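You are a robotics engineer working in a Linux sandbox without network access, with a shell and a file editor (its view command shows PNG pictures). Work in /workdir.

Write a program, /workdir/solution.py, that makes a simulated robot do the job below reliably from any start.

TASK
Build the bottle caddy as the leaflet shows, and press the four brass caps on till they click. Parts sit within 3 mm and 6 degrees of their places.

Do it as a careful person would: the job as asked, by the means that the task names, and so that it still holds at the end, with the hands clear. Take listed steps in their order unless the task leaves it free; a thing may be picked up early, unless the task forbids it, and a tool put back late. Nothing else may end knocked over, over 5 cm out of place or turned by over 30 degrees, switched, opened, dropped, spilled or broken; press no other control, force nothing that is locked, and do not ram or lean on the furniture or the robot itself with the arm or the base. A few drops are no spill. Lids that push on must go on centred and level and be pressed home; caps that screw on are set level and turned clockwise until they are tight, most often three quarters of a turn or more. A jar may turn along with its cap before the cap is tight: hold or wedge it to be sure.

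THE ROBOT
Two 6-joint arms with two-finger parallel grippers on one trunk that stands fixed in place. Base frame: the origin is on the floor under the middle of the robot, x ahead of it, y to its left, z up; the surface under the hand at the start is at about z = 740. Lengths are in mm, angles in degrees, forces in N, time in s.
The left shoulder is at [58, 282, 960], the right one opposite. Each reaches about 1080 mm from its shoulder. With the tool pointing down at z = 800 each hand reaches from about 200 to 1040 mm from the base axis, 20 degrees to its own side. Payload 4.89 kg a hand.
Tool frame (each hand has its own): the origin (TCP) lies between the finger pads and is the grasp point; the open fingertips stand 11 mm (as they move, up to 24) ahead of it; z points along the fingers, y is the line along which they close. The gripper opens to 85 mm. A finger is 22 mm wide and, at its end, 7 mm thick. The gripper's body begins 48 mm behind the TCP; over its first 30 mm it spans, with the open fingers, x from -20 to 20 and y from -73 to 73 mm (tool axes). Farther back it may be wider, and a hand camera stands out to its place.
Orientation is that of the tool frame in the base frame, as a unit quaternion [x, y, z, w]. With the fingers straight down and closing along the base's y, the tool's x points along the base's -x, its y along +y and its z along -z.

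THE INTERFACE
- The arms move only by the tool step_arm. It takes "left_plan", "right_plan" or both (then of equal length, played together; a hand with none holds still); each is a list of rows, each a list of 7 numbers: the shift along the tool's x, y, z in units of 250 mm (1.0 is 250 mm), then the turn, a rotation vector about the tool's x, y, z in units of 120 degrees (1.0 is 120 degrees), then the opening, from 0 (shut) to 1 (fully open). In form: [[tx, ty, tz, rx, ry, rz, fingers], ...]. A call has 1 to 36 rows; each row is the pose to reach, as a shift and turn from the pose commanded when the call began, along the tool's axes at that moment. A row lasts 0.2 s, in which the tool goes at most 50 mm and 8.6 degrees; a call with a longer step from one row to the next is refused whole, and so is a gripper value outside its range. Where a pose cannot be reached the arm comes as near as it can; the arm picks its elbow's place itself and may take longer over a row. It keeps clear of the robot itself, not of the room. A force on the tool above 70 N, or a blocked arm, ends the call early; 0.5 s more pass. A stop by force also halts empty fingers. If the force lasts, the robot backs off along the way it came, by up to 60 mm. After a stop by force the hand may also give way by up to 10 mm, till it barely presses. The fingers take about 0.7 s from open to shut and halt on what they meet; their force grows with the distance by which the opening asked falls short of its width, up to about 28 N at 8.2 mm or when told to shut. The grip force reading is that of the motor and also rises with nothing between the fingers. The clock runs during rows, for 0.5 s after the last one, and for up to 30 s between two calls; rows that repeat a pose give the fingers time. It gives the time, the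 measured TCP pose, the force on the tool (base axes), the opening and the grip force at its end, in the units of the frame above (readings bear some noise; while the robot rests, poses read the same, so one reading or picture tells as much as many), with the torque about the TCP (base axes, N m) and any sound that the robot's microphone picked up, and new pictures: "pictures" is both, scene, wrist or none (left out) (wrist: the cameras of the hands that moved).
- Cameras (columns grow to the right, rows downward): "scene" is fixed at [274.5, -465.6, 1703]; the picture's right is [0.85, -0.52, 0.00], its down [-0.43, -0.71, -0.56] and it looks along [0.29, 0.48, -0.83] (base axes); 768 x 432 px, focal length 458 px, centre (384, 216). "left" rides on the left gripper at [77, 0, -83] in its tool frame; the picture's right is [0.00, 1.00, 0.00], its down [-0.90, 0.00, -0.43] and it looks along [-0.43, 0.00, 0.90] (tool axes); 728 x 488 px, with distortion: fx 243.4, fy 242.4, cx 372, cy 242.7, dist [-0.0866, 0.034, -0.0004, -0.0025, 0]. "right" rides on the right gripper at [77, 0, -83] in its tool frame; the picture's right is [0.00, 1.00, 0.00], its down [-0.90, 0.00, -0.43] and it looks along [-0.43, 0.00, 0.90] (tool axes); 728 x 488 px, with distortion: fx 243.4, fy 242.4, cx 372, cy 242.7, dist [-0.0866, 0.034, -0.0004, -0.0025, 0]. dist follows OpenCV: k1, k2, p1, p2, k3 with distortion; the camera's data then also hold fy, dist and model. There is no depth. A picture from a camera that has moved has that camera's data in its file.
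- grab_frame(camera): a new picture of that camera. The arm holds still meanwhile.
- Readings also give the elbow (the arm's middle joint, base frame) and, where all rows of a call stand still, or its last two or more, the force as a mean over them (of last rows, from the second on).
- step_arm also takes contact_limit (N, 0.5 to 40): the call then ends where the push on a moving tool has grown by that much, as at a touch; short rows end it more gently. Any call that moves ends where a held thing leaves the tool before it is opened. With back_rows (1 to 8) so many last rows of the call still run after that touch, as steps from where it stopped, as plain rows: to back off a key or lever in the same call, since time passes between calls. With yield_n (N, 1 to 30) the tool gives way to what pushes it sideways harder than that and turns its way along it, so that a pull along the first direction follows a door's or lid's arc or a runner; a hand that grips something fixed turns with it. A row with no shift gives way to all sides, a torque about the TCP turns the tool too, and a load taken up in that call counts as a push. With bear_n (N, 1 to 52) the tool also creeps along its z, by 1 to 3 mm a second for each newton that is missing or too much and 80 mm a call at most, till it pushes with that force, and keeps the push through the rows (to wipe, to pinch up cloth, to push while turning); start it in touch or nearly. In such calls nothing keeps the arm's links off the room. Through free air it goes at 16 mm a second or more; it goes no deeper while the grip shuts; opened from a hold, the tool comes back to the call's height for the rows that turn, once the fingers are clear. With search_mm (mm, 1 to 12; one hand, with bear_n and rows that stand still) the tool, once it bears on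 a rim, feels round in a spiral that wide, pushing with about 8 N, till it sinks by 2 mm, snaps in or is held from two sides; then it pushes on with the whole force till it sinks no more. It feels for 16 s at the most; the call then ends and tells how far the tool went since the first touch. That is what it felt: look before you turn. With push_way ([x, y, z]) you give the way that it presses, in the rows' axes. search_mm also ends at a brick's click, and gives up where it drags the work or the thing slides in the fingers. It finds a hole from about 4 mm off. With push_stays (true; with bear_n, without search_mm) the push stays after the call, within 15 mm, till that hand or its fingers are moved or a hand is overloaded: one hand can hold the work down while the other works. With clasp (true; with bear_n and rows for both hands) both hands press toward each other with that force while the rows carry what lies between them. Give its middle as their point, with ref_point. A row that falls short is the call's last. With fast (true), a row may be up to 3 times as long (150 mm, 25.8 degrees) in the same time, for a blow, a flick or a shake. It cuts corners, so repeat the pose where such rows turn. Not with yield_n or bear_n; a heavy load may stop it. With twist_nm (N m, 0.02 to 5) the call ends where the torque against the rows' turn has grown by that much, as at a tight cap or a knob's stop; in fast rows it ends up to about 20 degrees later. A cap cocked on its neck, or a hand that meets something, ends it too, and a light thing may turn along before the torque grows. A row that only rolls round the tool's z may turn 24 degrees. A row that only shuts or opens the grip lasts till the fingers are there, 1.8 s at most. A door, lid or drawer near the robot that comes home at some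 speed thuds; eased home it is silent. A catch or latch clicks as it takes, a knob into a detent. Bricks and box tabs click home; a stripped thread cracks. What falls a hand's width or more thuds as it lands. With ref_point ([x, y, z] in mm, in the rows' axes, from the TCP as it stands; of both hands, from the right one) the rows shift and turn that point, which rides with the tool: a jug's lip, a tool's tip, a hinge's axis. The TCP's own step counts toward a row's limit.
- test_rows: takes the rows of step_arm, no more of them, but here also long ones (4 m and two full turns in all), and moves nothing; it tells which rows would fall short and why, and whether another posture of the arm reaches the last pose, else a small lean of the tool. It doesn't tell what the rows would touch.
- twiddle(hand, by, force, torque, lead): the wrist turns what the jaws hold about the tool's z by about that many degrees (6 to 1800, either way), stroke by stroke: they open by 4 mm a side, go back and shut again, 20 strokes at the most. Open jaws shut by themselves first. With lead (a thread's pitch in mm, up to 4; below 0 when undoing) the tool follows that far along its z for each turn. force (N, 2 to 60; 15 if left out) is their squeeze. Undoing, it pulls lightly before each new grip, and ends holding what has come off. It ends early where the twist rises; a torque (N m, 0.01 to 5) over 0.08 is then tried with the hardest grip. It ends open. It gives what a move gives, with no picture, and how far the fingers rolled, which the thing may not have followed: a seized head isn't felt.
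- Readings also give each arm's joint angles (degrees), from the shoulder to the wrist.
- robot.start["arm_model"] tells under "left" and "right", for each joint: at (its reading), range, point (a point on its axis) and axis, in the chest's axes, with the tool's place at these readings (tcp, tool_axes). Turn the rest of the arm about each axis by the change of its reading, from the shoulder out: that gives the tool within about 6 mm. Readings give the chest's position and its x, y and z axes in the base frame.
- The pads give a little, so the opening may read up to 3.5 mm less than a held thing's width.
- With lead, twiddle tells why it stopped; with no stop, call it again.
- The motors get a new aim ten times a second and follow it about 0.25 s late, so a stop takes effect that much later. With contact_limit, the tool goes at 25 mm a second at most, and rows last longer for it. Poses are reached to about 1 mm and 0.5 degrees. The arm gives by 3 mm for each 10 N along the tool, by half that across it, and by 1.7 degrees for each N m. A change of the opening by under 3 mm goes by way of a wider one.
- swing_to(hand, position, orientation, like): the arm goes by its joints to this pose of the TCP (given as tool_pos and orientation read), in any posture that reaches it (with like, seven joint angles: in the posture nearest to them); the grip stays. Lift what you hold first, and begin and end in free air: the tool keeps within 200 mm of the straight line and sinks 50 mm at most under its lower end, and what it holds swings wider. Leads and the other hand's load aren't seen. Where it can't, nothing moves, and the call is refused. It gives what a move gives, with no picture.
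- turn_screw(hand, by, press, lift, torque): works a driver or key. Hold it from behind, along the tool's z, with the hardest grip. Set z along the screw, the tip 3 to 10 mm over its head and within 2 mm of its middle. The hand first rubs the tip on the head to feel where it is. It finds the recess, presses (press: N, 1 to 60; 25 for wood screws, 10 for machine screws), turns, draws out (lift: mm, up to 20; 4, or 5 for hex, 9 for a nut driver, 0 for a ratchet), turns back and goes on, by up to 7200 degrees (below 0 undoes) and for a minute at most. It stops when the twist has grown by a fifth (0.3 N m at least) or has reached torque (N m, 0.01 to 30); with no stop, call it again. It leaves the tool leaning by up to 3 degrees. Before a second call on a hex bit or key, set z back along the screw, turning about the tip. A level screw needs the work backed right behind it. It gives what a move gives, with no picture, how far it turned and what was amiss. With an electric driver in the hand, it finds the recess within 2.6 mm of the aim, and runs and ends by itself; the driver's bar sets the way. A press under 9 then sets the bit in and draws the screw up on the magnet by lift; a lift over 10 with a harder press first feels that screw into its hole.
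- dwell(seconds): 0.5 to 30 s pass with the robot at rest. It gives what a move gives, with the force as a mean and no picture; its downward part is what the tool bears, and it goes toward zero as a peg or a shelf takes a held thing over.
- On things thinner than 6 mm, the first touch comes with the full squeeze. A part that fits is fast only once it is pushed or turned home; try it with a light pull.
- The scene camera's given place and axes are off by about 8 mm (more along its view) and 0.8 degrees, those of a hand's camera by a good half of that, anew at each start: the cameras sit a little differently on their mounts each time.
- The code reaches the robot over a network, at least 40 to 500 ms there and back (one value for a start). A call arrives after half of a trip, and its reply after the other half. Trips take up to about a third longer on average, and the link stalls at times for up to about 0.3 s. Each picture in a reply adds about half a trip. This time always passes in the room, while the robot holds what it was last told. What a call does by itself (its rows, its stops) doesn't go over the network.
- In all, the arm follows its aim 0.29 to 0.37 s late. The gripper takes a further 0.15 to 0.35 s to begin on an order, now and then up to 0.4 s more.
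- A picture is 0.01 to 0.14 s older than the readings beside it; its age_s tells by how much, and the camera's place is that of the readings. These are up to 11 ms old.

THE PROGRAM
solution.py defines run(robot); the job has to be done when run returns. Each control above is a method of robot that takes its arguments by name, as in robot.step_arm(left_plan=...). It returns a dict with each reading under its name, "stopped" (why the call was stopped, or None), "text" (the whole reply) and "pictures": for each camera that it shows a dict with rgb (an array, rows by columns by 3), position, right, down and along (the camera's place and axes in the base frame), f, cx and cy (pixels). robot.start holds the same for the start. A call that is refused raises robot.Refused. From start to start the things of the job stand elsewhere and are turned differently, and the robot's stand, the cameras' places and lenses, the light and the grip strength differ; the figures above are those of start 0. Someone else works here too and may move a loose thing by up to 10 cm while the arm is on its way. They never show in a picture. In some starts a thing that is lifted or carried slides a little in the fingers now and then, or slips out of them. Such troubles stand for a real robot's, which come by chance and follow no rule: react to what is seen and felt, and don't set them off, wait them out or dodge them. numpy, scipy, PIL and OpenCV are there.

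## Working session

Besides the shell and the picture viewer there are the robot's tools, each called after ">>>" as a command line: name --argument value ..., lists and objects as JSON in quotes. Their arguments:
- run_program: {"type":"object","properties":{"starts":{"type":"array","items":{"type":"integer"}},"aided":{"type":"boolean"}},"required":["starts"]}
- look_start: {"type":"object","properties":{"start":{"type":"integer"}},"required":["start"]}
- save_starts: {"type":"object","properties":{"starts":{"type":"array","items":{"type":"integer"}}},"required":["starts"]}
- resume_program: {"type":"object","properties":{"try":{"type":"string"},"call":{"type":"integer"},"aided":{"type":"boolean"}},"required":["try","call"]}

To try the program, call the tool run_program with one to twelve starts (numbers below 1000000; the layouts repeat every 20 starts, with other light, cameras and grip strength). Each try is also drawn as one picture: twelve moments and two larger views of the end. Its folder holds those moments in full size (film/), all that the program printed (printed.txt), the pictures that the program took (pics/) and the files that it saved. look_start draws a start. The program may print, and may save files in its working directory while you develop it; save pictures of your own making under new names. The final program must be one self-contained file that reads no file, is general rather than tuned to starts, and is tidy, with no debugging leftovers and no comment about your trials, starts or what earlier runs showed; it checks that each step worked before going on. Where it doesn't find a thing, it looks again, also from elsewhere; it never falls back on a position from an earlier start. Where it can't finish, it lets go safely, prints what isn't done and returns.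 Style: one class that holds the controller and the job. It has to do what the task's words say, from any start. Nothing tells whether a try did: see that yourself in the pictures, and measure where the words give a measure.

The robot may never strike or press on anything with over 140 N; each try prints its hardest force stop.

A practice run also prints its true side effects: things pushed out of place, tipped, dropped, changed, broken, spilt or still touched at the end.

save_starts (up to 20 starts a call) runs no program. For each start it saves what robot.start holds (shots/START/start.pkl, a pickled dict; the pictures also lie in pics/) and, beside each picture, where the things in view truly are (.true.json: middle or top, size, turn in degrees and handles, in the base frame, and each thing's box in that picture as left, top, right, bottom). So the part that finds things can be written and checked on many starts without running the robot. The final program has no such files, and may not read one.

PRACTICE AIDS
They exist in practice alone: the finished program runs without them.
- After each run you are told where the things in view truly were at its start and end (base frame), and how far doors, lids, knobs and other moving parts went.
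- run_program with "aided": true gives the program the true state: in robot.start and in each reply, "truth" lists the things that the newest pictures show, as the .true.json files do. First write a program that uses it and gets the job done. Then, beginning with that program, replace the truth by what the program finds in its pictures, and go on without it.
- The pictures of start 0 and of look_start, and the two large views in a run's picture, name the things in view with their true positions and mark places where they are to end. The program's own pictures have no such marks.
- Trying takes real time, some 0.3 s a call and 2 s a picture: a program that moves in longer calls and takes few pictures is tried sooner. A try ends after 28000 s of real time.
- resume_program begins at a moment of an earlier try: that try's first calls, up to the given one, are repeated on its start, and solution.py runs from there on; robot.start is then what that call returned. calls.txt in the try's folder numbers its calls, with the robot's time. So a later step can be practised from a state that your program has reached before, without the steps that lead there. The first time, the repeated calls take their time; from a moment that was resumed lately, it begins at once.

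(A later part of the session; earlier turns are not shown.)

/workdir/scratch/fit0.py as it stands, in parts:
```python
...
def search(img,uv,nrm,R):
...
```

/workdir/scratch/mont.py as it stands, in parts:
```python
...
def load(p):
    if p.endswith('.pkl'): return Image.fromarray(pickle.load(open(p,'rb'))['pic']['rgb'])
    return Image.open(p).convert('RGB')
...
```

```bash
cd /workdir && cat src/dev_log.py src/dev_drop.py src/z_run.py build.sh; cat scratch/drops.py scratch/off.py scratch/notes.sh scratch/log.sh; ls scratch; nproc; free -g
```

```text
import pickle as _pickle, time as _time, traceback as _tb
def _K(t): return {'corner post':'post','slotted divider':'divider','handle board':'handle','caddy base':'base','post cap':'cap'}.get(t['name'],t['name'])
def _P(t): return pose((*t['centre'][:2],t['foot_top_z'][0]+(13 if 'post' in t['name'] else 20 if 'base' in t['name'] else 0)),t['yaw'])
def _f(a,n=1): return '['+' '.join('%.*f'%(n,x) for x in np.ravel(a))+']'
class Dev(CaddyBuilder):
    def __init__(self, robot):
        self.metas=[]; self.tag=''; self.truth=None; self.goal=None; self.states={}; self.notes=[]
        np.set_printoptions(precision=2,suppress=True,linewidth=200)
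        super().__init__(robot)
    def note(self,*a):
        print('!!',self.reply['time'],self.tag,*a)
    def look(self,hand):
        r=self.robot.grab_frame(camera=hand); self.truth=r.get('truth')
        if r.get('heard'): self.note('heard in look',r['heard'])
        return self.view_of(hand,r['pictures'][hand])
    def view_of(self,hand,picture):
        v=super().view_of(hand,picture)
        m={k:x for k,x in vars(v).items() if k!='rgb'}; m['tag']=self.tag; m['time']=self.reply['time']; m['width']=self.width[hand]; m['truth']=self.truth
        m['things']=[(t.kind,t.pose,t.grip,t.seat) for t in self.things]; m['holders']=[(t.holder and t.holder.number,t.lost) for t in self.things]
        v.index=len(self.metas); self.metas.append(m)
        print('  view',v.index,hand)
        self.check_truth(hand)
        return v
    def read(self,reply):
        if reply.get('heard') and reply['heard']!='snap': self.note('heard',reply['heard'],reply['time'])
        if reply['stopped'] and 'as much as was asked' not in reply['stopped']: self.note('stopped',reply['stopped'],_f(reply['left_tool_pos']),_f(reply['right_tool_pos']),reply['left_gripper_width'],reply['right_gripper_width'])
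        super().read(reply)
    def play(self,hand,poses,opening=None,**o):
        r=super().play(hand,poses,opening,**o)
        extra={k:v for k,v in self.reply.items() if not k.startswith(('left','right','chest','stopped')) and k not in('text','pictures','truth','time','stopped','arm_model')}
        rel=''
        if self.goal is not None and self.load[hand]: rel='rel '+_f(offset(self.goal,self.load[hand].pose),1)
        print('   ',hand[0],self.reply['time'],len(poses),_f(self.tool[hand][:3,3]),'yaw %.1f'%yaw_of(self.tool[hand]@DOWN),'d',_f(self.tool[hand][:3,3]-poses[-1][:3,3]),'F',_f(self.force[hand]),'T',_f(self.torque[hand],2),'w',self.width[hand],rel,('CONTACT' if r and 'as much as was asked' in r else r) or '',extra or '',o.get('contact_limit',''))
        if r=='the pose was not reached': self.note('not reached',_f(self.tool[hand][:3,3]-poses[-1][:3,3]),_f(self.force[hand]))
        return r
    def route(self,hand,target):
        t=_time.time();r=super().route(hand,target)
        if r is None or _time.time()-t>3: print('  route',hand,_f(target[:3,3]),r and len(r),'%.1fs'%(_time.time()-t))
        return r
    def sightings(self,thing,views,area):
        r=super().sightings(thing,views,area)
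        print('  sightings',thing.kind,[_f((*m[:2,3],yaw_of(m)),0) for m in r]); return r
    def survey(self,shift=(0,0)):
        if self.metas: self.note('survey',shift)
        return super().survey(shift)
    def measure(self,thing,views,spread,point=(0,0,0),**k):
        b=thing.pose;r=super().measure(thing,views,spread,point,**k); f=self.last_fit
        print('  measure',thing.kind,thing.number,'d',_f(offset(b@pose(point),f.pose@pose(point))),'n %d sup %.2f'%(f.count,f.support),_f(f.parts,2),'' if r else 'UNSEEN',
              'vs seat '+_f(offset(self.base.pose@thing.seat@pose(point),f.pose@pose(point))) if thing.seat is not None else '')
        return r
    def measure_grip(self,views,part,tool,widen):
        f=super().measure_grip(views,part,tool,widen)
        print('  grip d',_f(offset(np.eye(4),inverse(tool)@f.pose@inverse(part.grip))),'n %d sup %.2f'%(f.count,f.support),_f(f.parts,2))
        return f
    def update_grip(self,hand,*a):
        b=self.load[hand].grip; super().update_grip(hand,*a)
        if self.load[hand].grip is not b: self.note('slid',_f(offset(np.eye(4),self.load[hand].grip@inverse(b))[[0,2,4]]))
        self.check_truth(hand,'after update')
    def check_truth(self,hand,tag=''):
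        L=self.load[hand]
        if L and self.truth:
            c=placed(L.pose,(L.form.skin.min(0)+L.form.skin.max(0))/2)
            T=sorted((t for t in self.truth if _K(t)==L.kind),key=lambda t:length(c-t['centre']))
            if T and length(c-T[0]['centre'])<35: print('     truth of load in tool axes',_f(self.tool[hand][:3,:3].T@(T[0]['centre']-c)),'tilt',T[0].get('tilt'),'own tilt %.1f'%tilt_of(L.pose),tag)
    def post_watcher(self,hand,goal):
        r=super().post_watcher(hand,goal)
        if not r: self.note('no watcher')
        return r
    def record_drop(self,part):
        self.tag='drop'; self.note('DROPPED',part.kind,'last at',_f(part.pose[:3,3]))
        self.read(self.robot.dwell(seconds=2)); x,y,_=part.pose[:3,3]
        for h in HANDS: self.move(h,self.within_reach(h,raised(self.aim[h],60)))
        for h in HANDS:
            self.look_down(h,[(x+30,y-120),(x+180,y),(x+30,y+120)]); self.take_turn(h)
            for az in (70,130):
                if self.travel(h,self.within_reach(h,looking_at(np.array([x,y,770.]),SIDE[h]*az,220,300))): self.look(h)
            for t in self.truth or ():
                if _K(t)==part.kind: self.note('truth',t['centre'],t['yaw'],t['tilt'],t['foot_top_z'])
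    def insert(self,hand,goal,*a,**k):
        self.goal=goal; print('  INSERT',self.load[hand].kind); t=self.reply['time']
        try: super().insert(hand,goal,*a,**k)
        finally: self.goal=None
        print('  INSERTED %.0f'%(self.reply['time']-t))
    def slide_in(self,hand,goal,*a):
        super().slide_in(hand,goal,*a)
        if self.height_over(hand,goal)>3 and not self.clicked: self.note('stuck at %.1f'%self.height_over(hand,goal))
    def relay(self,part,seat=None):
        self.note('relay',part.kind,'early' if seat is None else ''); return super().relay(part,seat)
    def calibrate_camera(self,hand):
        self.tag='cal'; r=super().calibrate_camera(hand)
        print('mount',hand,_f(offset(MOUNT,self.mount[hand]),2),'base',_f(self.base.pose[:3,3],2),yaw_of(self.base.pose)); return r
    def take_stock(self):
        self.tag='survey'; super().take_stock()
        for t in self.things: print('  thing',t.number,t.kind,_f((*t.pose[:3,3],yaw_of(t.pose))))
    def install(self,kind,seat):
        self.tag=kind; print('== INSTALL',kind,_f(seat[:3,3],0),'t',self.reply['time'])
        self.states[self.reply['time']]=_pickle.dumps(dict(shoulder=self.shoulder,table=self.table,mount=self.mount,aim=self.aim,opening=self.opening,twists=self.twists,
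            load={h:p and p.number for h,p in self.load.items()},
            things=[{**{k:v for k,v in vars(t).items() if k!='form'},'holder':t.holder and t.holder.number} for t in self.things]))
        try: return super().install(kind,seat)
        except RuntimeError as e:
            self.note('TROUBLE',e)
            if 'slipped' in str(e):
                self.record_drop([t for t in self.things if t.lost][0]); raise KeyError('drop')
            raise
    def save(self):
        _pickle.dump(self.metas,open('metas.pkl','wb')); _pickle.dump(self.states,open('states.pkl','wb'))
        print('='*3200)
    def restore(self,blob):
        st=_pickle.loads(blob)
        for k in ('mount','aim','opening','twists','table','shoulder'): setattr(self,k,st[k])
        for t,d in zip(self.things,st['things']):
            vars(t).update(d); t.form=SHAPES[t.kind]; t.holder=None if d['holder'] is None else self.things[d['holder']]
        self.load={h:None if n is None else self.things[n] for h,n in st['load'].items()}
        self.take_stock=lambda:None
        inst=self.install
        self.install=lambda kind,seat: any(t.kind==kind and t.seat is not None and length(t.seat[:3,3]-seat[:3,3])<2 for t in self.things) or inst(kind,seat)

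def run(robot):
    if 'STATE' in globals():
        import base64,zlib
        robot.start=dict(robot.start); robot.start.update(robot.dwell(seconds=0.5)); robot.start.setdefault('arm_model',{h:{'point':[[60,s*420,0]]} for h,s in (('left',1),('right',-1))})
    c=Dev(robot)
    if 'STATE' in globals(): c.restore(zlib.decompress(base64.b64decode(STATE)))
    try: c.build(); c.finish()
    except KeyError as e: print('!! end',e,'' if 'drop' in str(e) else _tb.format_exc())
    except Exception: print('!!',_tb.format_exc())
    finally: c.save()

class Drop(Dev):
    def sample_reach(self,rng):
        out=[]
        for k in range(130):
            hand=HANDS[k%2]
            p=np.array([rng.uniform(300,800),rng.uniform(-550,600),rng.uniform(770,1050)])
            if k%4<2: p[1]=SIDE[hand]*rng.uniform(-600,-100)
            tilt=rng.choice([0,20,45,45,65]); az=rng.uniform(-180,180)
            T=pose(p,az,tilt)@pose(yaw=rng.uniform(-180,180))@DOWN
            if self.spare_reach(hand,T)<0 and 58+SIDE[hand]*self.heading(hand,T)>0 and rng.random()<0.8: continue
            L=self.line(hand,self.aim[hand],T,400,50)
            rows=[[*map(float,s[:3]/250),*map(float,s[3:]/120),1.0] for s in (offset(self.aim[hand],x) for x in L)]
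            try: r=self.robot.test_rows(**{hand+'_plan':rows})
            except self.robot.Refused as e: r={'text':'REFUSED '+str(e)}
            out.append((hand,T,L,dict(self.aim),r))
        _pickle.dump(out,open('reach.pkl','wb'))
    def drop(self,kind,rng):
        seats=[s for s in SEATS[kind] if not any(t.seat is not None and t.kind==kind and length(t.seat[:3,3]-s[:3,3])<2 for t in self.things)]
        seat=seats[rng.integers(len(seats))]; self.tag='carry'
        plan=self.choose(kind,seat); hand,part=plan.hand,plan.part
        self.pick(plan)
        tool=raised(self.base.pose@seat@plan.turn,HANDLING[kind].entry+70)@inverse(part.grip)
        stops=next(filter(None,(self.route(hand,t) for t in sorted(self.beside(hand,tool,70),reverse=kind not in('post','divider'),key=lambda c:length(c[:2,3]-self.base.pose[:2,3])))))
        poses=[]
        for s in stops: poses+=self.line(hand,poses[-1] if poses else self.aim[hand],s,40)+[s]
        poses=poses[:30]; k=int(rng.uniform(0,0.9)*len(poses)); poses+=poses[-1:]*3
        steps=[offset(self.aim[hand],t) for t in poses]
        rows=[[*map(float,s[:3]/250),*map(float,s[3:]/120),0.0 if i<k else 0.7] for i,s in enumerate(steps) if length(s[3:])<170]
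        part.grip=self.load[hand]=None; part.lost=True; a=part.pose[:3,3].copy()
        self.read(self.robot.step_arm(**{hand+'_plan':rows},pictures='none')); self.aim[hand]=self.tool[hand]; self.opening[hand]=60
        mid=(a+self.tool[hand][:3,3])/2; mid[2]=770
        self.tag='drop'; self.note('DROPPED',kind,part.number,'row',k,'of',len(rows),'from',_f(a,0),'to',_f(self.tool[hand][:3,3],0),'views from',len(self.metas))
        self.move(hand,self.within_reach(hand,raised(self.aim[hand],60)))
        self.look_around(mid)
        seen={}
        for m in self.metas[-8:]:
            for t in m['truth'] or ():
                if _K(t)==kind and not any(o.kind==kind and not o.lost and length(placed(o.pose,o.form.skin.mean(0))-t['centre'])<12 for o in self.things): seen[tuple(np.round(t['centre'],-1))]=t
        for t in seen.values(): self.note('truth',t['centre'],t['yaw'],t['tilt'],t['foot_top_z'])
    def build(self):
        self.take_stock()
        seed=int(abs(self.base.pose[0,3])*100); rng=np.random.default_rng(seed)
        self.sample_reach(rng)
        stage=int(self.base.pose[0,3]*10)%3
        for kind in ('divider','post')[:stage]:
            for seat in SEATS[kind]: self.persist(kind,self.install,kind,seat)
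        kinds=[['cap','short rail','post','divider'],['cap','long rail','post','short side'],['cap','long rail',rng.choice(['short side','long side','handle'])]][stage]
        for kind in kinds:
            try: self.drop(kind,rng)
            except (RuntimeError,StopIteration) as e: self.note('failed',kind,e); self.empty_hands()
    def finish(self): pass
Dev=Drop


def run(robot):
    builder = CaddyBuilder(robot)
    builder.build()
    builder.finish()
cd /workdir/src; cat a_geometry.py b_vision.py b2_design.py c_motion.py d_job.py "$@" > ../solution.py; cd ..; python3 -c "import solution"
from off import *
import solution as S, os
def drops(prefix='011'):
    out=[]
    for r in sorted(glob.glob(f'/workdir/runs/{prefix}_*')):
        name=os.path.basename(r); V=views(name); cur=None
        for l in open(r+'/printed.txt'):
            m=re.match(r'!! \S+ drop DROPPED (.*?) (\d+) row.*from \[(.*?)\] to \[(.*?)\] views from (\d+)',l)
            if m:
                k=int(m[5]); vs=[]
                while k<len(V) and V[k].tag=='drop': vs.append(V[k]); k+=1
                cur=SimpleNamespace(run=name,kind=m[1],number=int(m[2]),start=np.array(m[3].split(),float),end=np.array(m[4].split(),float),views=vs,truth=[]); out.append(cur)
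            m=re.match(r'!! \S+ drop truth (\[.*?\]) (\S+) (\S+)',l)
            if m and cur: cur.truth.append((np.array(eval(m[1])),float(m[2]),float(m[3])))
    return out
if __name__=='__main__':
    kinds=sys.argv[1].split(',')
    ims=[]
    for d in drops():
        if not any(k in d.kind for k in kinds): continue
        c=d.truth[-1][0] if d.truth else np.r_[(d.start+d.end)[:2]/2,760]
        def merit(v):
            p,ok=S.project(v,c[None]); return ok[0]*(not S.hidden(v.camera[:3,3],c[None],v.hands,25)[0])/(300+np.linalg.norm(p[0]-(364,200)))
        v=max(d.views,key=merit); p=S.project(v,c[None])[0][0]; p=np.clip(p,(150,110),(578,378))
        im=Image.fromarray(v.rgb).crop((int(p[0]-150),int(p[1]-110),int(p[0]+150),int(p[1]+110))).resize((390,286),Image.BICUBIC)
        ImageDraw.Draw(im).text((3,3),f'{d.run[-2:]} {d.kind}',fill=(255,255,0)); ims.append(im)
    montage(ims,4)
import sys,glob,pickle,json,re,importlib
sys.path.insert(0,'/workdir')
import numpy as np,cv2
from PIL import Image,ImageDraw
from types import SimpleNamespace
np.set_printoptions(precision=2,suppress=True,linewidth=200)
def views(run):
    run='/workdir/runs/'+run
    M=pickle.load(open(run+'/metas.pkl','rb'))
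    files={h:sorted(glob.glob(f'{run}/pics/*_{h}.png'),key=lambda f:int(f.split('/')[-1].split('_')[0])) for h in('left','right')}
    out=[]
    class V(SimpleNamespace):
        def __getattr__(s,k):
            if k=='rgb': s.rgb=np.array(Image.open(s.file).convert('RGB')); return s.rgb
            raise AttributeError(k)
    k={'left':0,'right':0}
    cnt={h:sum(m['hand']==h for m in M) for h in k}
    for h in k: k[h]=len(files[h])-cnt[h]
    for i,m in enumerate(M):
        v=V(**m);v.index=i;v.file=files[m['hand']][k[m['hand']]];k[m['hand']]+=1;out.append(v)
    return out
def truth(start):
    T=json.load(open(f'/workdir/shots/{start%20}/pics/000_scene.true.json'))['things']; return T
def overlay(S,view,items,others=(),scale=1,crop=None):
    im=Image.fromarray(view.rgb)
    crop=crop or (0,0,728,488)
    im=im.crop(crop);im=im.resize((int(im.width*scale),int(im.height*scale)),Image.BICUBIC);d=ImageDraw.Draw(im)
    for k,(form,T) in enumerate(items):
        e=S.visible_edges(view,form,T,others)
        for u,v in (e.pixels-crop[:2]+0.5)*scale: d.rectangle([u-.5,v-.5,u+.4,v+.4],fill=[(0,255,0),(255,0,255),(0,255,255),(255,0,0)][k%4])
    return im
def montage(ims,cols,path='/workdir/scratch/a.png'):
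    ims=[Image.fromarray(i) if isinstance(i,np.ndarray) else i for i in ims]
    w=max(i.width for i in ims);h=max(i.height for i in ims)
    M=Image.new('RGB',(w*cols,h*((len(ims)+cols-1)//cols)))
    for k,i in enumerate(ims): M.paste(i,((k%cols)*w,(k//cols)*h))
    M.save(path)
# usage: notes.sh run-number
for d in /workdir/runs/$1_start*; do echo "--- $(basename $d): $(grep -v '^====' $d/printed.txt | tail -1 | cut -c1-70)"; grep '^!!' $d/printed.txt | cut -c4-${2:-200} | grep -v 'relay long side'; done
# usage: log.sh run from-pattern count
sed -e "s/stopped in row \([0-9]*\) ([a-z]* hand): the force on the tool changed.*/CONTACT \1/" -e 's/^ *//' -e 's/ err \[[^]]*\]//' -e 's/ yaw [-0-9.]*//' /workdir/runs/$1/printed.txt | grep -v '^====' 
a.png
b.png
c.png
cam.py
drops.py
exp1.py
fit0.py
fit1.py
fit2.py
leaf.png
lib0.py
log.sh
m1.txt
m2.txt
m_scene_0.png
m_scene_1.png
m_scene_2.png
m_scene_3.png
meas.py
mock.py
mock0.txt
mock1.txt
mock10.txt
mock11.txt
mock12.txt
mock13.txt
mock14.txt
mock15.txt
mock16.txt
mock17.txt
mock18.txt
mock19.txt
mock2.txt
mock3.txt
mock4.txt
mock5.txt
mock6.txt
mock7.txt
mock8.txt
mock9.txt
mockall.sh
mont.py
notes.sh
off.py
resume.py
src_v1
src_v2
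src_v3
stats.py
t1.py
t10.py
t11.py
t12.py
t13.py
t14.py
t15.py
t16.py
t17.py
t18.py
t19.py
t2.py
t3.py
t4.py
t5.py
t6.py
t7.py
t8.py
t9.py
2
               total        used        free      shared  buff/cache   available
Mem:               3           0           3           0           0           3
Swap:              0           0           0
```

```bash
cd /workdir && sh build.sh z_run.py && cp -r src scratch/src_v4 && sh scratch/notes.sh 011 170; cat scratch/mock.py scratch/resume.py scratch/t17.py
```

```text
--- 011_start60: !! 703.3 drop truth [787.0, 73.0, 820.0] 117.0 120 [709.0, 930.0]
108.0 divider relay cap early
217.1 divider slid [-0.2 -1.5 0.5]
288.9 post not reached [-6.2 3.1 -0.1] [0.1 0.0 0.1]
480.9 post not reached [0.3 -0.5 91.8] [0.2 0.1 0.1]
529.6 carry heard thud 533.0
533.0 drop DROPPED cap 19 row 8 of 13 from [499 -364 774] to [561 -59 970] views from 68
597.8 drop DROPPED long rail 16 row 2 of 28 from [650 -383 774] to [570 244 974] views from 78
641.2 drop truth [652.0, -384.0, 748.0] -150.0 0 [740.0, 756.0]
660.0 carry heard thud 665.7
665.7 drop DROPPED handle 10 row 16 of 24 from [610 518 785] to [631 30 1089] views from 88
703.3 drop truth [787.0, 73.0, 820.0] 117.0 120 [709.0, 930.0]
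--- 011_start61: !! 637.1 drop truth [560.0, -64.0, 790.0] -85.0 50 [759.0, 821.0]
176.9 divider slid [-1.9 -1.1 0.1]
215.7 divider slid [-1.9 1.6 0.0]
334.2 post slid [-0.9 -0.4 0.8]
470.7 drop DROPPED cap 21 row 2 of 24 from [774 -246 775] to [501 121 972] views from 64
528.0 carry heard thud 531.4
531.4 drop DROPPED long rail 15 row 7 of 13 from [710 -458 774] to [619 -178 974] views from 74
574.9 drop truth [642.0, -208.0, 768.0] -3.0 0 [760.0, 776.0]
593.4 carry heard thud 599.3
599.3 drop DROPPED long side 8 row 15 of 25 from [609 343 784] to [624 -179 998] views from 84
637.1 drop truth [560.0, -64.0, 790.0] -85.0 50 [759.0, 821.0]
--- 011_start62: !! 588.8 drop truth [527.0, 239.0, 783.0] -5.0 18 [740.0, 826.0]
163.1 divider slid [-0.3 -1.8 0.1]
431.2 drop DROPPED cap 22 row 1 of 9 from [365 -100 775] to [452 -79 971] views from 63
492.3 drop DROPPED long rail 16 row 0 of 23 from [691 -345 774] to [664 66 969] views from 73
533.6 drop truth [691.0, -345.0, 748.0] 179.0 0 [740.0, 756.0]
550.5 carry heard thud 553.0
553.0 drop DROPPED short side 6 row 3 of 9 from [559 368 786] to [536 279 994] views from 83
588.8 drop truth [527.0, 239.0, 783.0] -5.0 18 [740.0, 826.0]
--- 011_start63: !! 606.9 drop truth [390.0, 14.0, 743.0] -109.0 90 [740.0, 746.0]
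317.4 carry not reached [-0.5 -6.8 0.2] [0.1 0.1 0.1]
336.5 drop DROPPED cap 21 row 1 of 12 from [383 -89 777] to [602 -192 968] views from 40
343.0 drop not reached [-2.4 -0.6 5.8] [0.2 -0.2 -0.1]
408.5 carry heard thud 413.7
413.7 drop DROPPED long rail 15 row 3 of 20 from [583 -386 772] to [700 -105 967] views from 50
462.6 drop truth [580.0, -384.0, 748.0] 3.0 0 [740.0, 756.0]
487.9 drop DROPPED post 13 row 10 of 17 from [590 -198 793] to [698 88 922] views from 60
536.9 drop truth [718.0, 185.0, 752.0] -40.0 90 [740.0, 764.0]
559.3 carry heard thud, thud 564.5
564.5 drop DROPPED short side 6 row 8 of 21 from [561 267 784] to [472 -116 997] views from 70
606.9 drop truth [390.0, 14.0, 743.0] -109.0 90 [740.0, 746.0]
--- 011_start64: !! 440.5 drop truth [459.0, 260.0, 767.0] 18.0 67 [739.0, 796.0]
226.2 drop DROPPED cap 20 row 3 of 16 from [327 27 775] to [616 321 971] views from 27
294.6 carry failed short rail the fingers did not get hold of it
323.6 drop DROPPED post 14 row 4 of 13 from [551 -101 796] to [504 48 919] views from 39
369.3 drop truth [554.0, 6.0, 752.0] 116.0 90 [740.0, 764.0]
397.6 drop DROPPED divider 4 row 1 of 18 from [461 296 783] to [551 150 894] views from 49
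440.5 drop truth [459.0, 260.0, 767.0] 18.0 67 [739.0, 796.0]
--- 011_start65: 
103.3 divider relay cap early
176.9 divider relay cap early
329.1 carry heard thud 332.0
332.0 drop DROPPED cap 20 row 5 of 11 from [435 25 775] to [511 206 972] views from 48
382.7 carry heard thud 388.6
388.6 drop DROPPED long rail 16 row 19 of 26 from [596 -317 774] to [461 -8 970] views from 58
429.4 drop truth [459.0, 21.0, 748.0] -58.0 0 [740.0, 756.0]
Traceback (most recent call last):
--- 011_start66: !! 503.0 drop truth [224.0, 14.0, 782.0] -180.0 124 [698.0, 867.0]
228.2 divider slid [-0.1 -2.0 0.6]
262.9 carry heard thud 268.7
268.7 drop DROPPED cap 19 row 4 of 24 from [368 -461 775] to [652 -109 970] views from 38
334.0 drop DROPPED long rail 16 row 1 of 12 from [578 -403 775] to [537 -164 970] views from 48
377.6 drop truth [576.0, -389.0, 748.0] 8.0 180 [740.0, 756.0]
397.4 drop DROPPED post 14 row 5 of 10 from [600 -200 794] to [597 18 918] views from 58
440.9 drop truth [597.0, 18.0, 824.0] 117.0 0 [760.0, 889.0]
460.4 carry heard thud 465.7
465.7 drop DROPPED short side 6 row 13 of 22 from [510 269 784] to [318 -100 994] views from 68
503.0 drop truth [224.0, 14.0, 782.0] -180.0 124 [698.0, 867.0]
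--- 011_start67: !! 595.8 carry failed handle it is not where it was
475.1 drop DROPPED cap 19 row 1 of 12 from [439 -83 775] to [456 159 972] views from 64
540.9 drop DROPPED long rail 15 row 15 of 25 from [619 -402 773] to [461 -34 973] views from 74
585.3 drop truth [485.0, -100.0, 760.0] 81.0 12 [740.0, 779.0]
595.8 carry failed handle it is not where it was
--- 011_start69: !! 403.9 drop truth [557.0, 213.0, 801.0] 0.0 31 [766.0, 836.0]
170.4 carry heard thud 175.2
175.2 drop DROPPED cap 20 row 9 of 20 from [415 -294 775] to [681 -192 971] views from 28
239.4 drop DROPPED short rail 18 row 2 of 25 from [615 -309 773] to [569 180 963] views from 38
282.6 drop truth [611.0, -311.0, 748.0] 2.0 0 [740.0, 756.0]
307.2 drop DROPPED post 12 row 3 of 15 from [530 -199 795] to [592 -124 919] views from 48
344.0 drop truth [399.0, -199.0, 761.0] 90.0 104 [734.0, 788.0]
344.0 drop truth [486.0, -152.0, 752.0] -100.0 90 [740.0, 764.0]
365.8 drop DROPPED divider 4 row 1 of 15 from [560 197 784] to [601 -37 893] views from 58
403.9 drop truth [557.0, 213.0, 801.0] 0.0 31 [766.0, 836.0]
--- 011_start72: !! 410.9 drop truth [605.0, 298.0, 770.0] -4.0 99 [760.0, 780.0]
170.5 carry heard thud, thud, thud, thud 175.7
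175.7 drop DROPPED cap 20 row 14 of 22 from [537 -156 777] to [378 174 971] views from 26
240.0 drop DROPPED short rail 17 row 0 of 26 from [672 -396 773] to [724 148 964] views from 36
284.1 drop truth [681.0, -377.0, 748.0] 139.0 180 [740.0, 756.0]
306.9 drop DROPPED post 12 row 18 of 22 from [579 -49 795] to [450 216 917] views from 46
350.6 drop truth [471.0, 172.0, 824.0] -129.0 0 [760.0, 889.0]
374.0 drop DROPPED divider 4 row 0 of 16 from [610 345 785] to [592 206 892] views from 56
410.9 drop truth [605.0, 298.0, 770.0] -4.0 99 [760.0, 780.0]
--- 011_start75: !! 470.9 drop truth [709.0, 170.0, 800.0] -174.0 90 [740.0, 859.0]
235.6 carry heard thud, thud, thud, thud 241.5
241.5 drop DROPPED cap 21 row 18 of 25 from [671 -225 774] to [460 246 970] views from 39
241.5 drop heard thud, thud, thud 242.9
305.7 drop DROPPED long rail 16 row 1 of 15 from [685 -432 774] to [592 -52 972] views from 49
348.7 drop truth [657.0, -294.0, 761.0] -155.0 10 [740.0, 782.0]
374.9 drop DROPPED post 13 row 8 of 15 from [541 -150 794] to [518 -28 919] views from 59
412.2 drop truth [574.0, -93.0, 758.0] 53.0 83 [738.0, 778.0]
430.7 carry heard thud 433.5
433.5 drop DROPPED short side 6 row 3 of 10 from [510 319 785] to [620 196 996] views from 69
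470.9 drop truth [709.0, 170.0, 800.0] -174.0 90 [740.0, 859.0]
--- 011_start78: !! end 'drop' 
165.0 divider TROUBLE it slipped out of the fingers
165.0 drop DROPPED divider last at [600.8 50.2 830.4]
167.6 drop stopped stopped in row 1 (left hand): the held thing left the tool; the commanded pose is now the measured one [601.5 50.7 892.3] [419.1 -518.6 1050.5] 0.0 
186.1 drop truth [602.0, 47.0, 799.0] -73.0 0 [760.0, 837.0]
186.1 drop truth [510.0, 282.0, 789.0] 0.0 0 [750.0, 827.0]
204.3 drop truth [602.0, 47.0, 799.0] -73.0 0 [760.0, 837.0]
204.3 drop truth [510.0, 282.0, 789.0] 0.0 0 [750.0, 827.0]
end 'drop' 
from off import *
import solution as S,time,io,contextlib
from scipy.spatial.transform import Rotation as R
class Robot:
    class Refused(Exception): pass
    def __init__(s,n):
        s.start=pickle.load(open(f'/workdir/shots/{n}/start.pkl','rb')); s.r=dict(s.start); s.t=0; s.n=n
        s.T={}
        for h in S.HANDS:
            s.T[h]=S.pose(s.r[h+'_tool_pos']); s.T[h][:3,:3]=R.from_quat(s.r[h+'_orientation']).as_matrix()
        s.thick={'left':0,'right':0}
    def step_arm(s,pictures=None,**k):
        for h in S.HANDS:
            if h+'_plan' in k:
                rows=np.array(k[h+'_plan']); prev=np.eye(4); assert 1<=len(rows)<=36
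                for row in rows:
                    n=S.nudge(np.r_[row[:3]*250,row[3:6]*120]); d=S.offset(prev,n); prev=n
                    assert S.length(d[:3])<=50 and S.length(d[3:])<=8.6,d
                s.T[h]=s.T[h]@n; s.t+=0.2*len(rows)+0.8
                s.r[h+'_tool_pos']=s.T[h][:3,3].copy(); s.r[h+'_orientation']=R.from_matrix(s.T[h][:3,:3]).as_quat()
                s.r[h+'_gripper_width']=max(rows[-1,6]*85,s.thick[h])
        s.r['time']=round(s.t,1); s.r['stopped']=None
        return dict(s.r)
    def grab_frame(s,camera):
        C=s.T[camera]@S.MOUNT; p=dict(s.start['pictures'][camera]); p.update(right=C[:3,0],down=C[:3,1],along=C[:3,2]); s.t+=0.3
        return {'pictures':{camera:p}}
S.fit=lambda views,form,guess,spread,*a,**k: SimpleNamespace(pose=guess,parts=np.ones(4),count=100,support=1.0)
S.calibrate=lambda views,base,o: (print('NCAL',len(views)),SimpleNamespace(mount=S.MOUNT,pose=base,supports=[1]))[1]
class M(S.Dev):
    def sightings(s,thing,views,area):
        T=truth(s.robot.n); k=thing.kind; x,y,_=[t for t in T if 'handle' in t['name']][0]['centre']
        if k=='rack': return [S.pose((x,y-111,740),90)]
        if k=='stand': return [S.pose((x,y-617,740))]
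        if k=='leaflet': return [S.pose((x+245,y-532,740))]
        if k!='cap': return [S._P(t) for t in T if S._K(t)==k]
        rnd=np.random.default_rng(SEED); out=[]
        while len(out)<4:
            p=S.pose((rnd.uniform(330,760),rnd.uniform(-480,60),740))
            if S.gap(S.placed(p,thing.form.skin),s.obstacles()+[b for q in out for b in S.bodies_of(thing.form,q)],60)>25: out.append(p)
        return out
    def turn_posts(s,v):
        for p in s.of_kind('post'): p.pose=p.pose@S.pose(yaw=90)
    def pick(s,plan):
        hand,part=plan.hand,plan.part
        s.robot.thick[hand]=S.HANDLING[part.kind].thickness; s.log.append(part.kind[0]+part.kind.split()[-1][0]+':'+hand[0]); return super().pick(plan)
    def insert(s,hand,goal,*a,**k):
        s.move(hand,goal@S.inverse(s.load[hand].grip)); s.clicked=True
SEED=1
if __name__=='__main__':
  for n in map(int,sys.argv[1:]):
    SEED=n; r=Robot(n%20);c=M(r);c.log=[];t=time.time();out=io.StringIO()
    with contextlib.redirect_stdout(out): c.build(); c.finish()
    txt=out.getvalue()
    L=[' '.join(l.split()[2:]) for l in txt.split('\n') if l.startswith('!!')]
    open(f'mock{n}.txt','w').write(txt)
    print(n,'%.0fs cpu'%(time.time()-t),'sim %.0f'%r.t,len(c.metas),txt.strip().split('\n')[-1][:8],txt.count('route'),L,flush=True)
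import sys,pickle,base64,zlib
run,t=sys.argv[1],float(sys.argv[2])
st=pickle.load(open(f'/workdir/runs/{run}/states.pkl','rb')); k=max(x for x in st if x<=t+0.05)
open('/workdir/solution.py','a').write('\nSTATE=%r\n'%base64.b64encode(zlib.compress(st[k])))
L=[l.split() for l in open(f'/workdir/runs/{run}/calls.txt') if l.split()[0].isdigit()]
print(k,[l for l in L if abs(float(l[1])-k)<1.2])
from off import *
import glob,os
for r in sorted(glob.glob('/workdir/runs/010_*')):
    M=pickle.load(open(r+'/metas.pkl','rb')); out=[]; last=None
    for i,m in enumerate(M):
        s=[(t['name'][-7:],t['tilt'],[int(x) for x in t['centre']]) for t in (m['truth'] or []) if t.get('tilt',0)>=3 and t['centre'][2]<865]
        key=[(a,b) for a,b,c in s]
        if s and key!=last: out.append((i,m['time'],m['tag'],s))
        if s: last=key
    print(os.path.basename(r)); [print('   ',o) for o in out[:14]]
```

```bash
cd /workdir && python3 - <<'E'
import pickle,glob,collections,re
C=collections.Counter();ex={}
for f in sorted(glob.glob('runs/011_*/reach.pkl')):
    for hand,T,L,aims,r in pickle.load(open(f,'rb')):
        k=re.sub(r'-?\d+(\.\d+)?','N',r['text'])[:260]; C[k]+=1; ex[k]=r
for k,n in C.most_common(25): print(n,k)
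print(ex[C.most_common(3)[1][0]])
E
```

```text
454 every row is in reach
94 right hand would fall short: row N, N (row N: the arm would meet the other arm; short by N mm and N degrees; no clear posture reaches the last pose from here)
70 right hand would fall short: row N (row N: the arm would meet the other arm; short by N mm and N degrees; no clear posture reaches the last pose from here; it does with the tool turned by [N, N, N] degrees about the base axes)
58 right hand would fall short: row N (row N: the arm would meet the other arm; short by N mm and N degrees; no clear posture reaches the last pose from here)
56 left hand would fall short: row N (row N: joint N at its end (N is at the shoulder); short by N mm and N degrees; another posture of the arm reaches the last pose)
52 left hand would fall short: row N, N, N (row N: joint N at its end (N is at the shoulder); short by N mm and N degrees; another posture of the arm reaches the last pose)
46 left hand would fall short: row N, N (row N: joint N at its end (N is at the shoulder); short by N mm and N degrees; another posture of the arm reaches the last pose)
30 left hand would fall short: row N, N (row N: joint N at its end (N is at the shoulder); short by N mm and N degrees; no clear posture reaches the last pose from here)
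21 left hand would fall short: row N (row N: joint N at its end (N is at the shoulder); short by N mm and N degrees; no clear posture reaches the last pose from here)
19 left hand would fall short: row N, N, N (row N: joint N at its end (N is at the shoulder); short by N mm and N degrees; no clear posture reaches the last pose from here)
18 left hand would fall short: row N, N, N, N (row N: joint N at its end (N is at the shoulder); short by N mm and N degrees; another posture of the arm reaches the last pose)
17 right hand would fall short: row N, N (row N: the arm would meet the other arm; short by N mm and N degrees; no clear posture reaches the last pose from here; it does with the tool turned by [N, N, N] degrees about the base axes)
15 left hand would fall short: row N, N, N, N (row N: joint N at its end (N is at the shoulder); short by N mm and N degrees; no clear posture reaches the last pose from here)
12 right hand would fall short: row N (row N: joint N at its end (N is at the shoulder); short by N mm and N degrees; no clear posture reaches the last pose from here)
10 right hand would fall short: row N, N, N (row N: the arm would meet the other arm; short by N mm and N degrees; no clear posture reaches the last pose from here)
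9 right hand would fall short: row N (row N: the arm would meet the other arm; short by N mm and N degrees; another posture of the arm reaches the last pose)
8 left hand would fall short: row N (row N: the arm would meet the other arm; short by N mm and N degrees; no clear posture reaches the last pose from here; it does with the tool turned by [N, N, N] degrees about the base axes)
8 left hand would fall short: row N, N, N, N (row N: joint N at its end (N is at the shoulder); short by N mm and N degrees; no clear posture reaches the last pose from here; it does with the tool turned by [N, N, N] degrees about the base axes)
7 left hand would fall short: row N (row N: joint N at its end (N is at the shoulder); short by N mm and N degrees; no clear posture reaches the last pose from here; it does with the tool turned by [N, N, N] degrees about the base axes)
7 left hand would fall short: row N (row N: the arm would meet the other arm; short by N mm and N degrees; no clear posture reaches the last pose from here)
6 left hand would fall short: row N, N (row N: joint N at its end (N is at the shoulder); short by N mm and N degrees; no clear posture reaches the last pose from here; it does with the tool turned by [N, N, N] degrees about the base axes)
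5 right hand would fall short: row N (row N: joint N at its end (N is at the shoulder); short by N mm and N degrees; no clear posture reaches the last pose from here; it does with the tool turned by [N, N, N] degrees about the base axes)
5 right hand would fall short: row N (row N: joint N at its end (N is at the shoulder); short by N mm and N degrees; another posture of the arm reaches the last pose)
4 right hand would fall short: row N, N, N (row N: the arm would meet the other arm; short by N mm and N degrees; another posture of the arm reaches the last pose)
4 left hand would fall short: row N, N, N, N, N (row N: joint N at its end (N is at the shoulder); short by N mm and N degrees; no clear posture reaches the last pose from here)
{'stopped': None, 'text': 'right hand would fall short: row 2, 3 (row 2: the arm would meet the other arm; short by 106.0 mm and 8.0 degrees; no clear posture reaches the last pose from here)', 'right hand would fall short': 'row 2, 3 (row 2: the arm would meet the other arm; short by 106.0 mm and 8.0 degrees; no clear posture reaches the last pose from here)', 'truth': [{'name': 'caddy base', 'centre': [571.0, 40.0, 750.0], 'size': [268.0, 194.0, 20.0], 'yaw': 18.0, 'tilt': 0, 'foot_top_z': [740.0, 760.0]}, {'name': 'corner post', 'centre': [420.0, -150.0, 811.0], 'size': [24.0, 24.0, 129.0], 'yaw': 90.0, 'tilt': 0, 'foot_top_z': [747.0, 876.0]}, {'name': 'corner post', 'centre': [480.0, -150.0, 811.0], 'size': [24.0, 24.0, 129.0], 'yaw': 90.0, 'tilt': 0, 'foot_top_z': [747.0, 876.0]}, {'name': 'corner post', 'centre': [540.0, -150.0, 811.0], 'size': [24.0, 24.0, 129.0], 'yaw': 90.0, 'tilt': 0, 'foot_top_z': [747.0, 876.0]}, {'name': 'corner post', 'centre': [600.0, -150.0, 811.0], 'size': [24.0, 24.0, 129.0], 'yaw': 90.0, 'tilt': 0, 'foot_top_z':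 [747.0, 876.0]}, {'name': 'slotted divider', 'centre': [510.0, 245.0, 789.0], 'size': [152.0, 6.0, 77.0], 'yaw': 0.0, 'tilt': 0, 'foot_top_z': [750.0, 827.0]}, {'name': 'short side', 'centre': [510.0, 319.0, 794.0], 'size': [146.0, 6.0, 89.0], 'yaw': 0.0, 'tilt': 0, 'foot_top_z': [750.0, 839.0]}, {'name': 'long side', 'centre': [510.0, 393.0, 794.0], 'size': [220.0, 6.0, 89.0], 'yaw': 0.0, 'tilt': 0, 'foot_top_z': [750.0, 839.0]}, {'name': 'slotted divider', 'centre': [510.0, 282.0, 789.0], 'size': [152.0, 6.0, 77.0], 'yaw': 0.0, 'tilt': 0, 'foot_top_z': [750.0, 827.0]}, {'name': 'short side', 'centre': [510.0, 356.0, 794.0], 'size': [146.0, 6.0, 89.0], 'yaw': 0.0, 'tilt': 0, 'foot_top_z': [750.0, 839.0]}, {'name': 'long side', 'centre': [510.0, 430.0, 794.0], 'size': [220.0, 6.0, 89.0], 'yaw': 0.0, 'tilt': 0, 'foot_top_z': [750.0, 839.0]}, {'name': 'handle board', 'centre': [510.0, 467.0, 850.0], 'size': [226.0, 9.0, 200.0], 'yaw': 0.0, 'tilt': 0, 'foot_top_z': [750.0, 950.0]}, {'name': 'long rail', 'centre': [509.0, -314.0, 748.0], 'size': [258.0, 24.0, 16.0], 'yaw': -2.0, 'tilt': 0, 'foot_top_z': [740.0, 756.0]}, {'name': 'short rail', 'centre': [326.0, -178.0, 748.0], 'size': [184.0, 24.0, 16.0], 'yaw': -81.0, 'tilt': 0, 'foot_top_z': [740.0, 756.0]}, {'name': 'long rail', 'centre': [614.0, -380.0, 748.0], 'size': [258.0, 24.0, 16.0], 'yaw': 5.0, 'tilt': 0, 'foot_top_z': [740.0, 756.0]}, {'name': 'short rail', 'centre': [544.0, -267.0, 748.0], 'size': [184.0, 24.0, 16.0], 'yaw': 0.0, 'tilt': 0, 'foot_top_z': [740.0, 756.0]}], 'pictures': {}}
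```

```bash
cd /workdir && python3 - <<'E'
import pickle,glob,collections,re,numpy as np
import solution as S
np.set_printoptions(precision=3,suppress=True,linewidth=200)
st=pickle.load(open('shots/0/start.pkl','rb'))
for h in ('left','right'):
    for k,v in st['arm_model'][h].items(): print(h,k,np.array(v).tolist())
C=collections.Counter();ex={}
for f in sorted(glob.glob('runs/011_*/reach.pkl')):
    for hand,T,L,aims,r in pickle.load(open(f,'rb')):
        m=re.search(r'\(row \d+: (.*?); short',r['text']); k=(hand,m[1] if m else r['text'][:60]); C[k]+=1
for k,n in C.most_common(25): print(n,k)
E
```

```text
left at [0.64, 6.88, 0.0, 106.0, 112.9, 89.98, 0.67]
left range [[-170.0, 170.0], [-95.0, 112.0], [0.0, 0.0], [2.0, 164.0], [-66.0, 273.0], [-170.0, 170.0], [-175.0, 175.0]]
left point [[60.0, 420.0, 0.0], [58.5, 282.0, 0.0], [58.5, 282.0, 0.0], [110.8, 412.4, 421.9], [471.9, 408.4, 269.5], [470.5, 281.4, 269.5], [570.6, 280.3, 169.6]]
left axis [[0.0, 0.0, -1.0], [0.0111, 0.9999, 0.0], [0.0, 0.0, 0.0], [0.0111, 0.9999, 0.0], [-0.0111, -0.9999, 0.0], [0.9999, -0.0111, 0.0003], [-0.0003, 0.0003, 1.0]]
left slides [False, False, False, False, False, False, False]
left tcp [570.6, 280.2, 27.5]
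left tool_axes [[-1.0, -0.0006, -0.0003], [-0.0006, 1.0, -0.0003], [0.0003, -0.0003, -1.0]]
right at [-6.97, 5.59, 0.0, 103.26, 108.85, 90.01, -6.99]
right range [[-170.0, 170.0], [-95.0, 112.0], [0.0, 0.0], [2.0, 164.0], [-66.0, 273.0], [-170.0, 170.0], [-175.0, 175.0]]
right point [[60.0, -420.0, 0.0], [76.8, -283.0, 0.0], [76.8, -283.0, 0.0], [101.9, -418.1, 423.0], [470.2, -463.1, 296.3], [485.6, -337.1, 296.3], [584.9, -349.2, 196.3]]
right axis [[0.0, 0.0, 1.0], [0.1214, 0.9926, 0.0], [0.0, 0.0, 0.0], [0.1214, 0.9926, 0.0], [-0.1214, -0.9926, 0.0], [-0.9926, 0.1214, -0.0001], [0.0001, -0.0001, -1.0]]
right slides [False, False, False, False, False, False, False]
right tcp [584.9, -349.2, 54.3]
right tool_axes [[-1.0, -0.0003, -0.0001], [-0.0003, 1.0, -0.0001], [0.0001, -0.0001, -1.0]]
265 ('right', 'the arm would meet the other arm')
236 ('left', 'every row is in reach')
218 ('right', 'every row is in reach')
208 ('left', 'joint 6 at its end (1 is at the shoulder)')
76 ('left', 'joint 3 at its end (1 is at the shoulder)')
20 ('right', 'joint 3 at its end (1 is at the shoulder)')
18 ('left', 'the arm would meet the other arm')
8 ('right', "the arm would meet the robot's body")
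8 ('right', 'joint 6 at its end (1 is at the shoulder)')
4 ('left', "the arm would meet the robot's body")
1 ('left', 'the arm is stretched')
```

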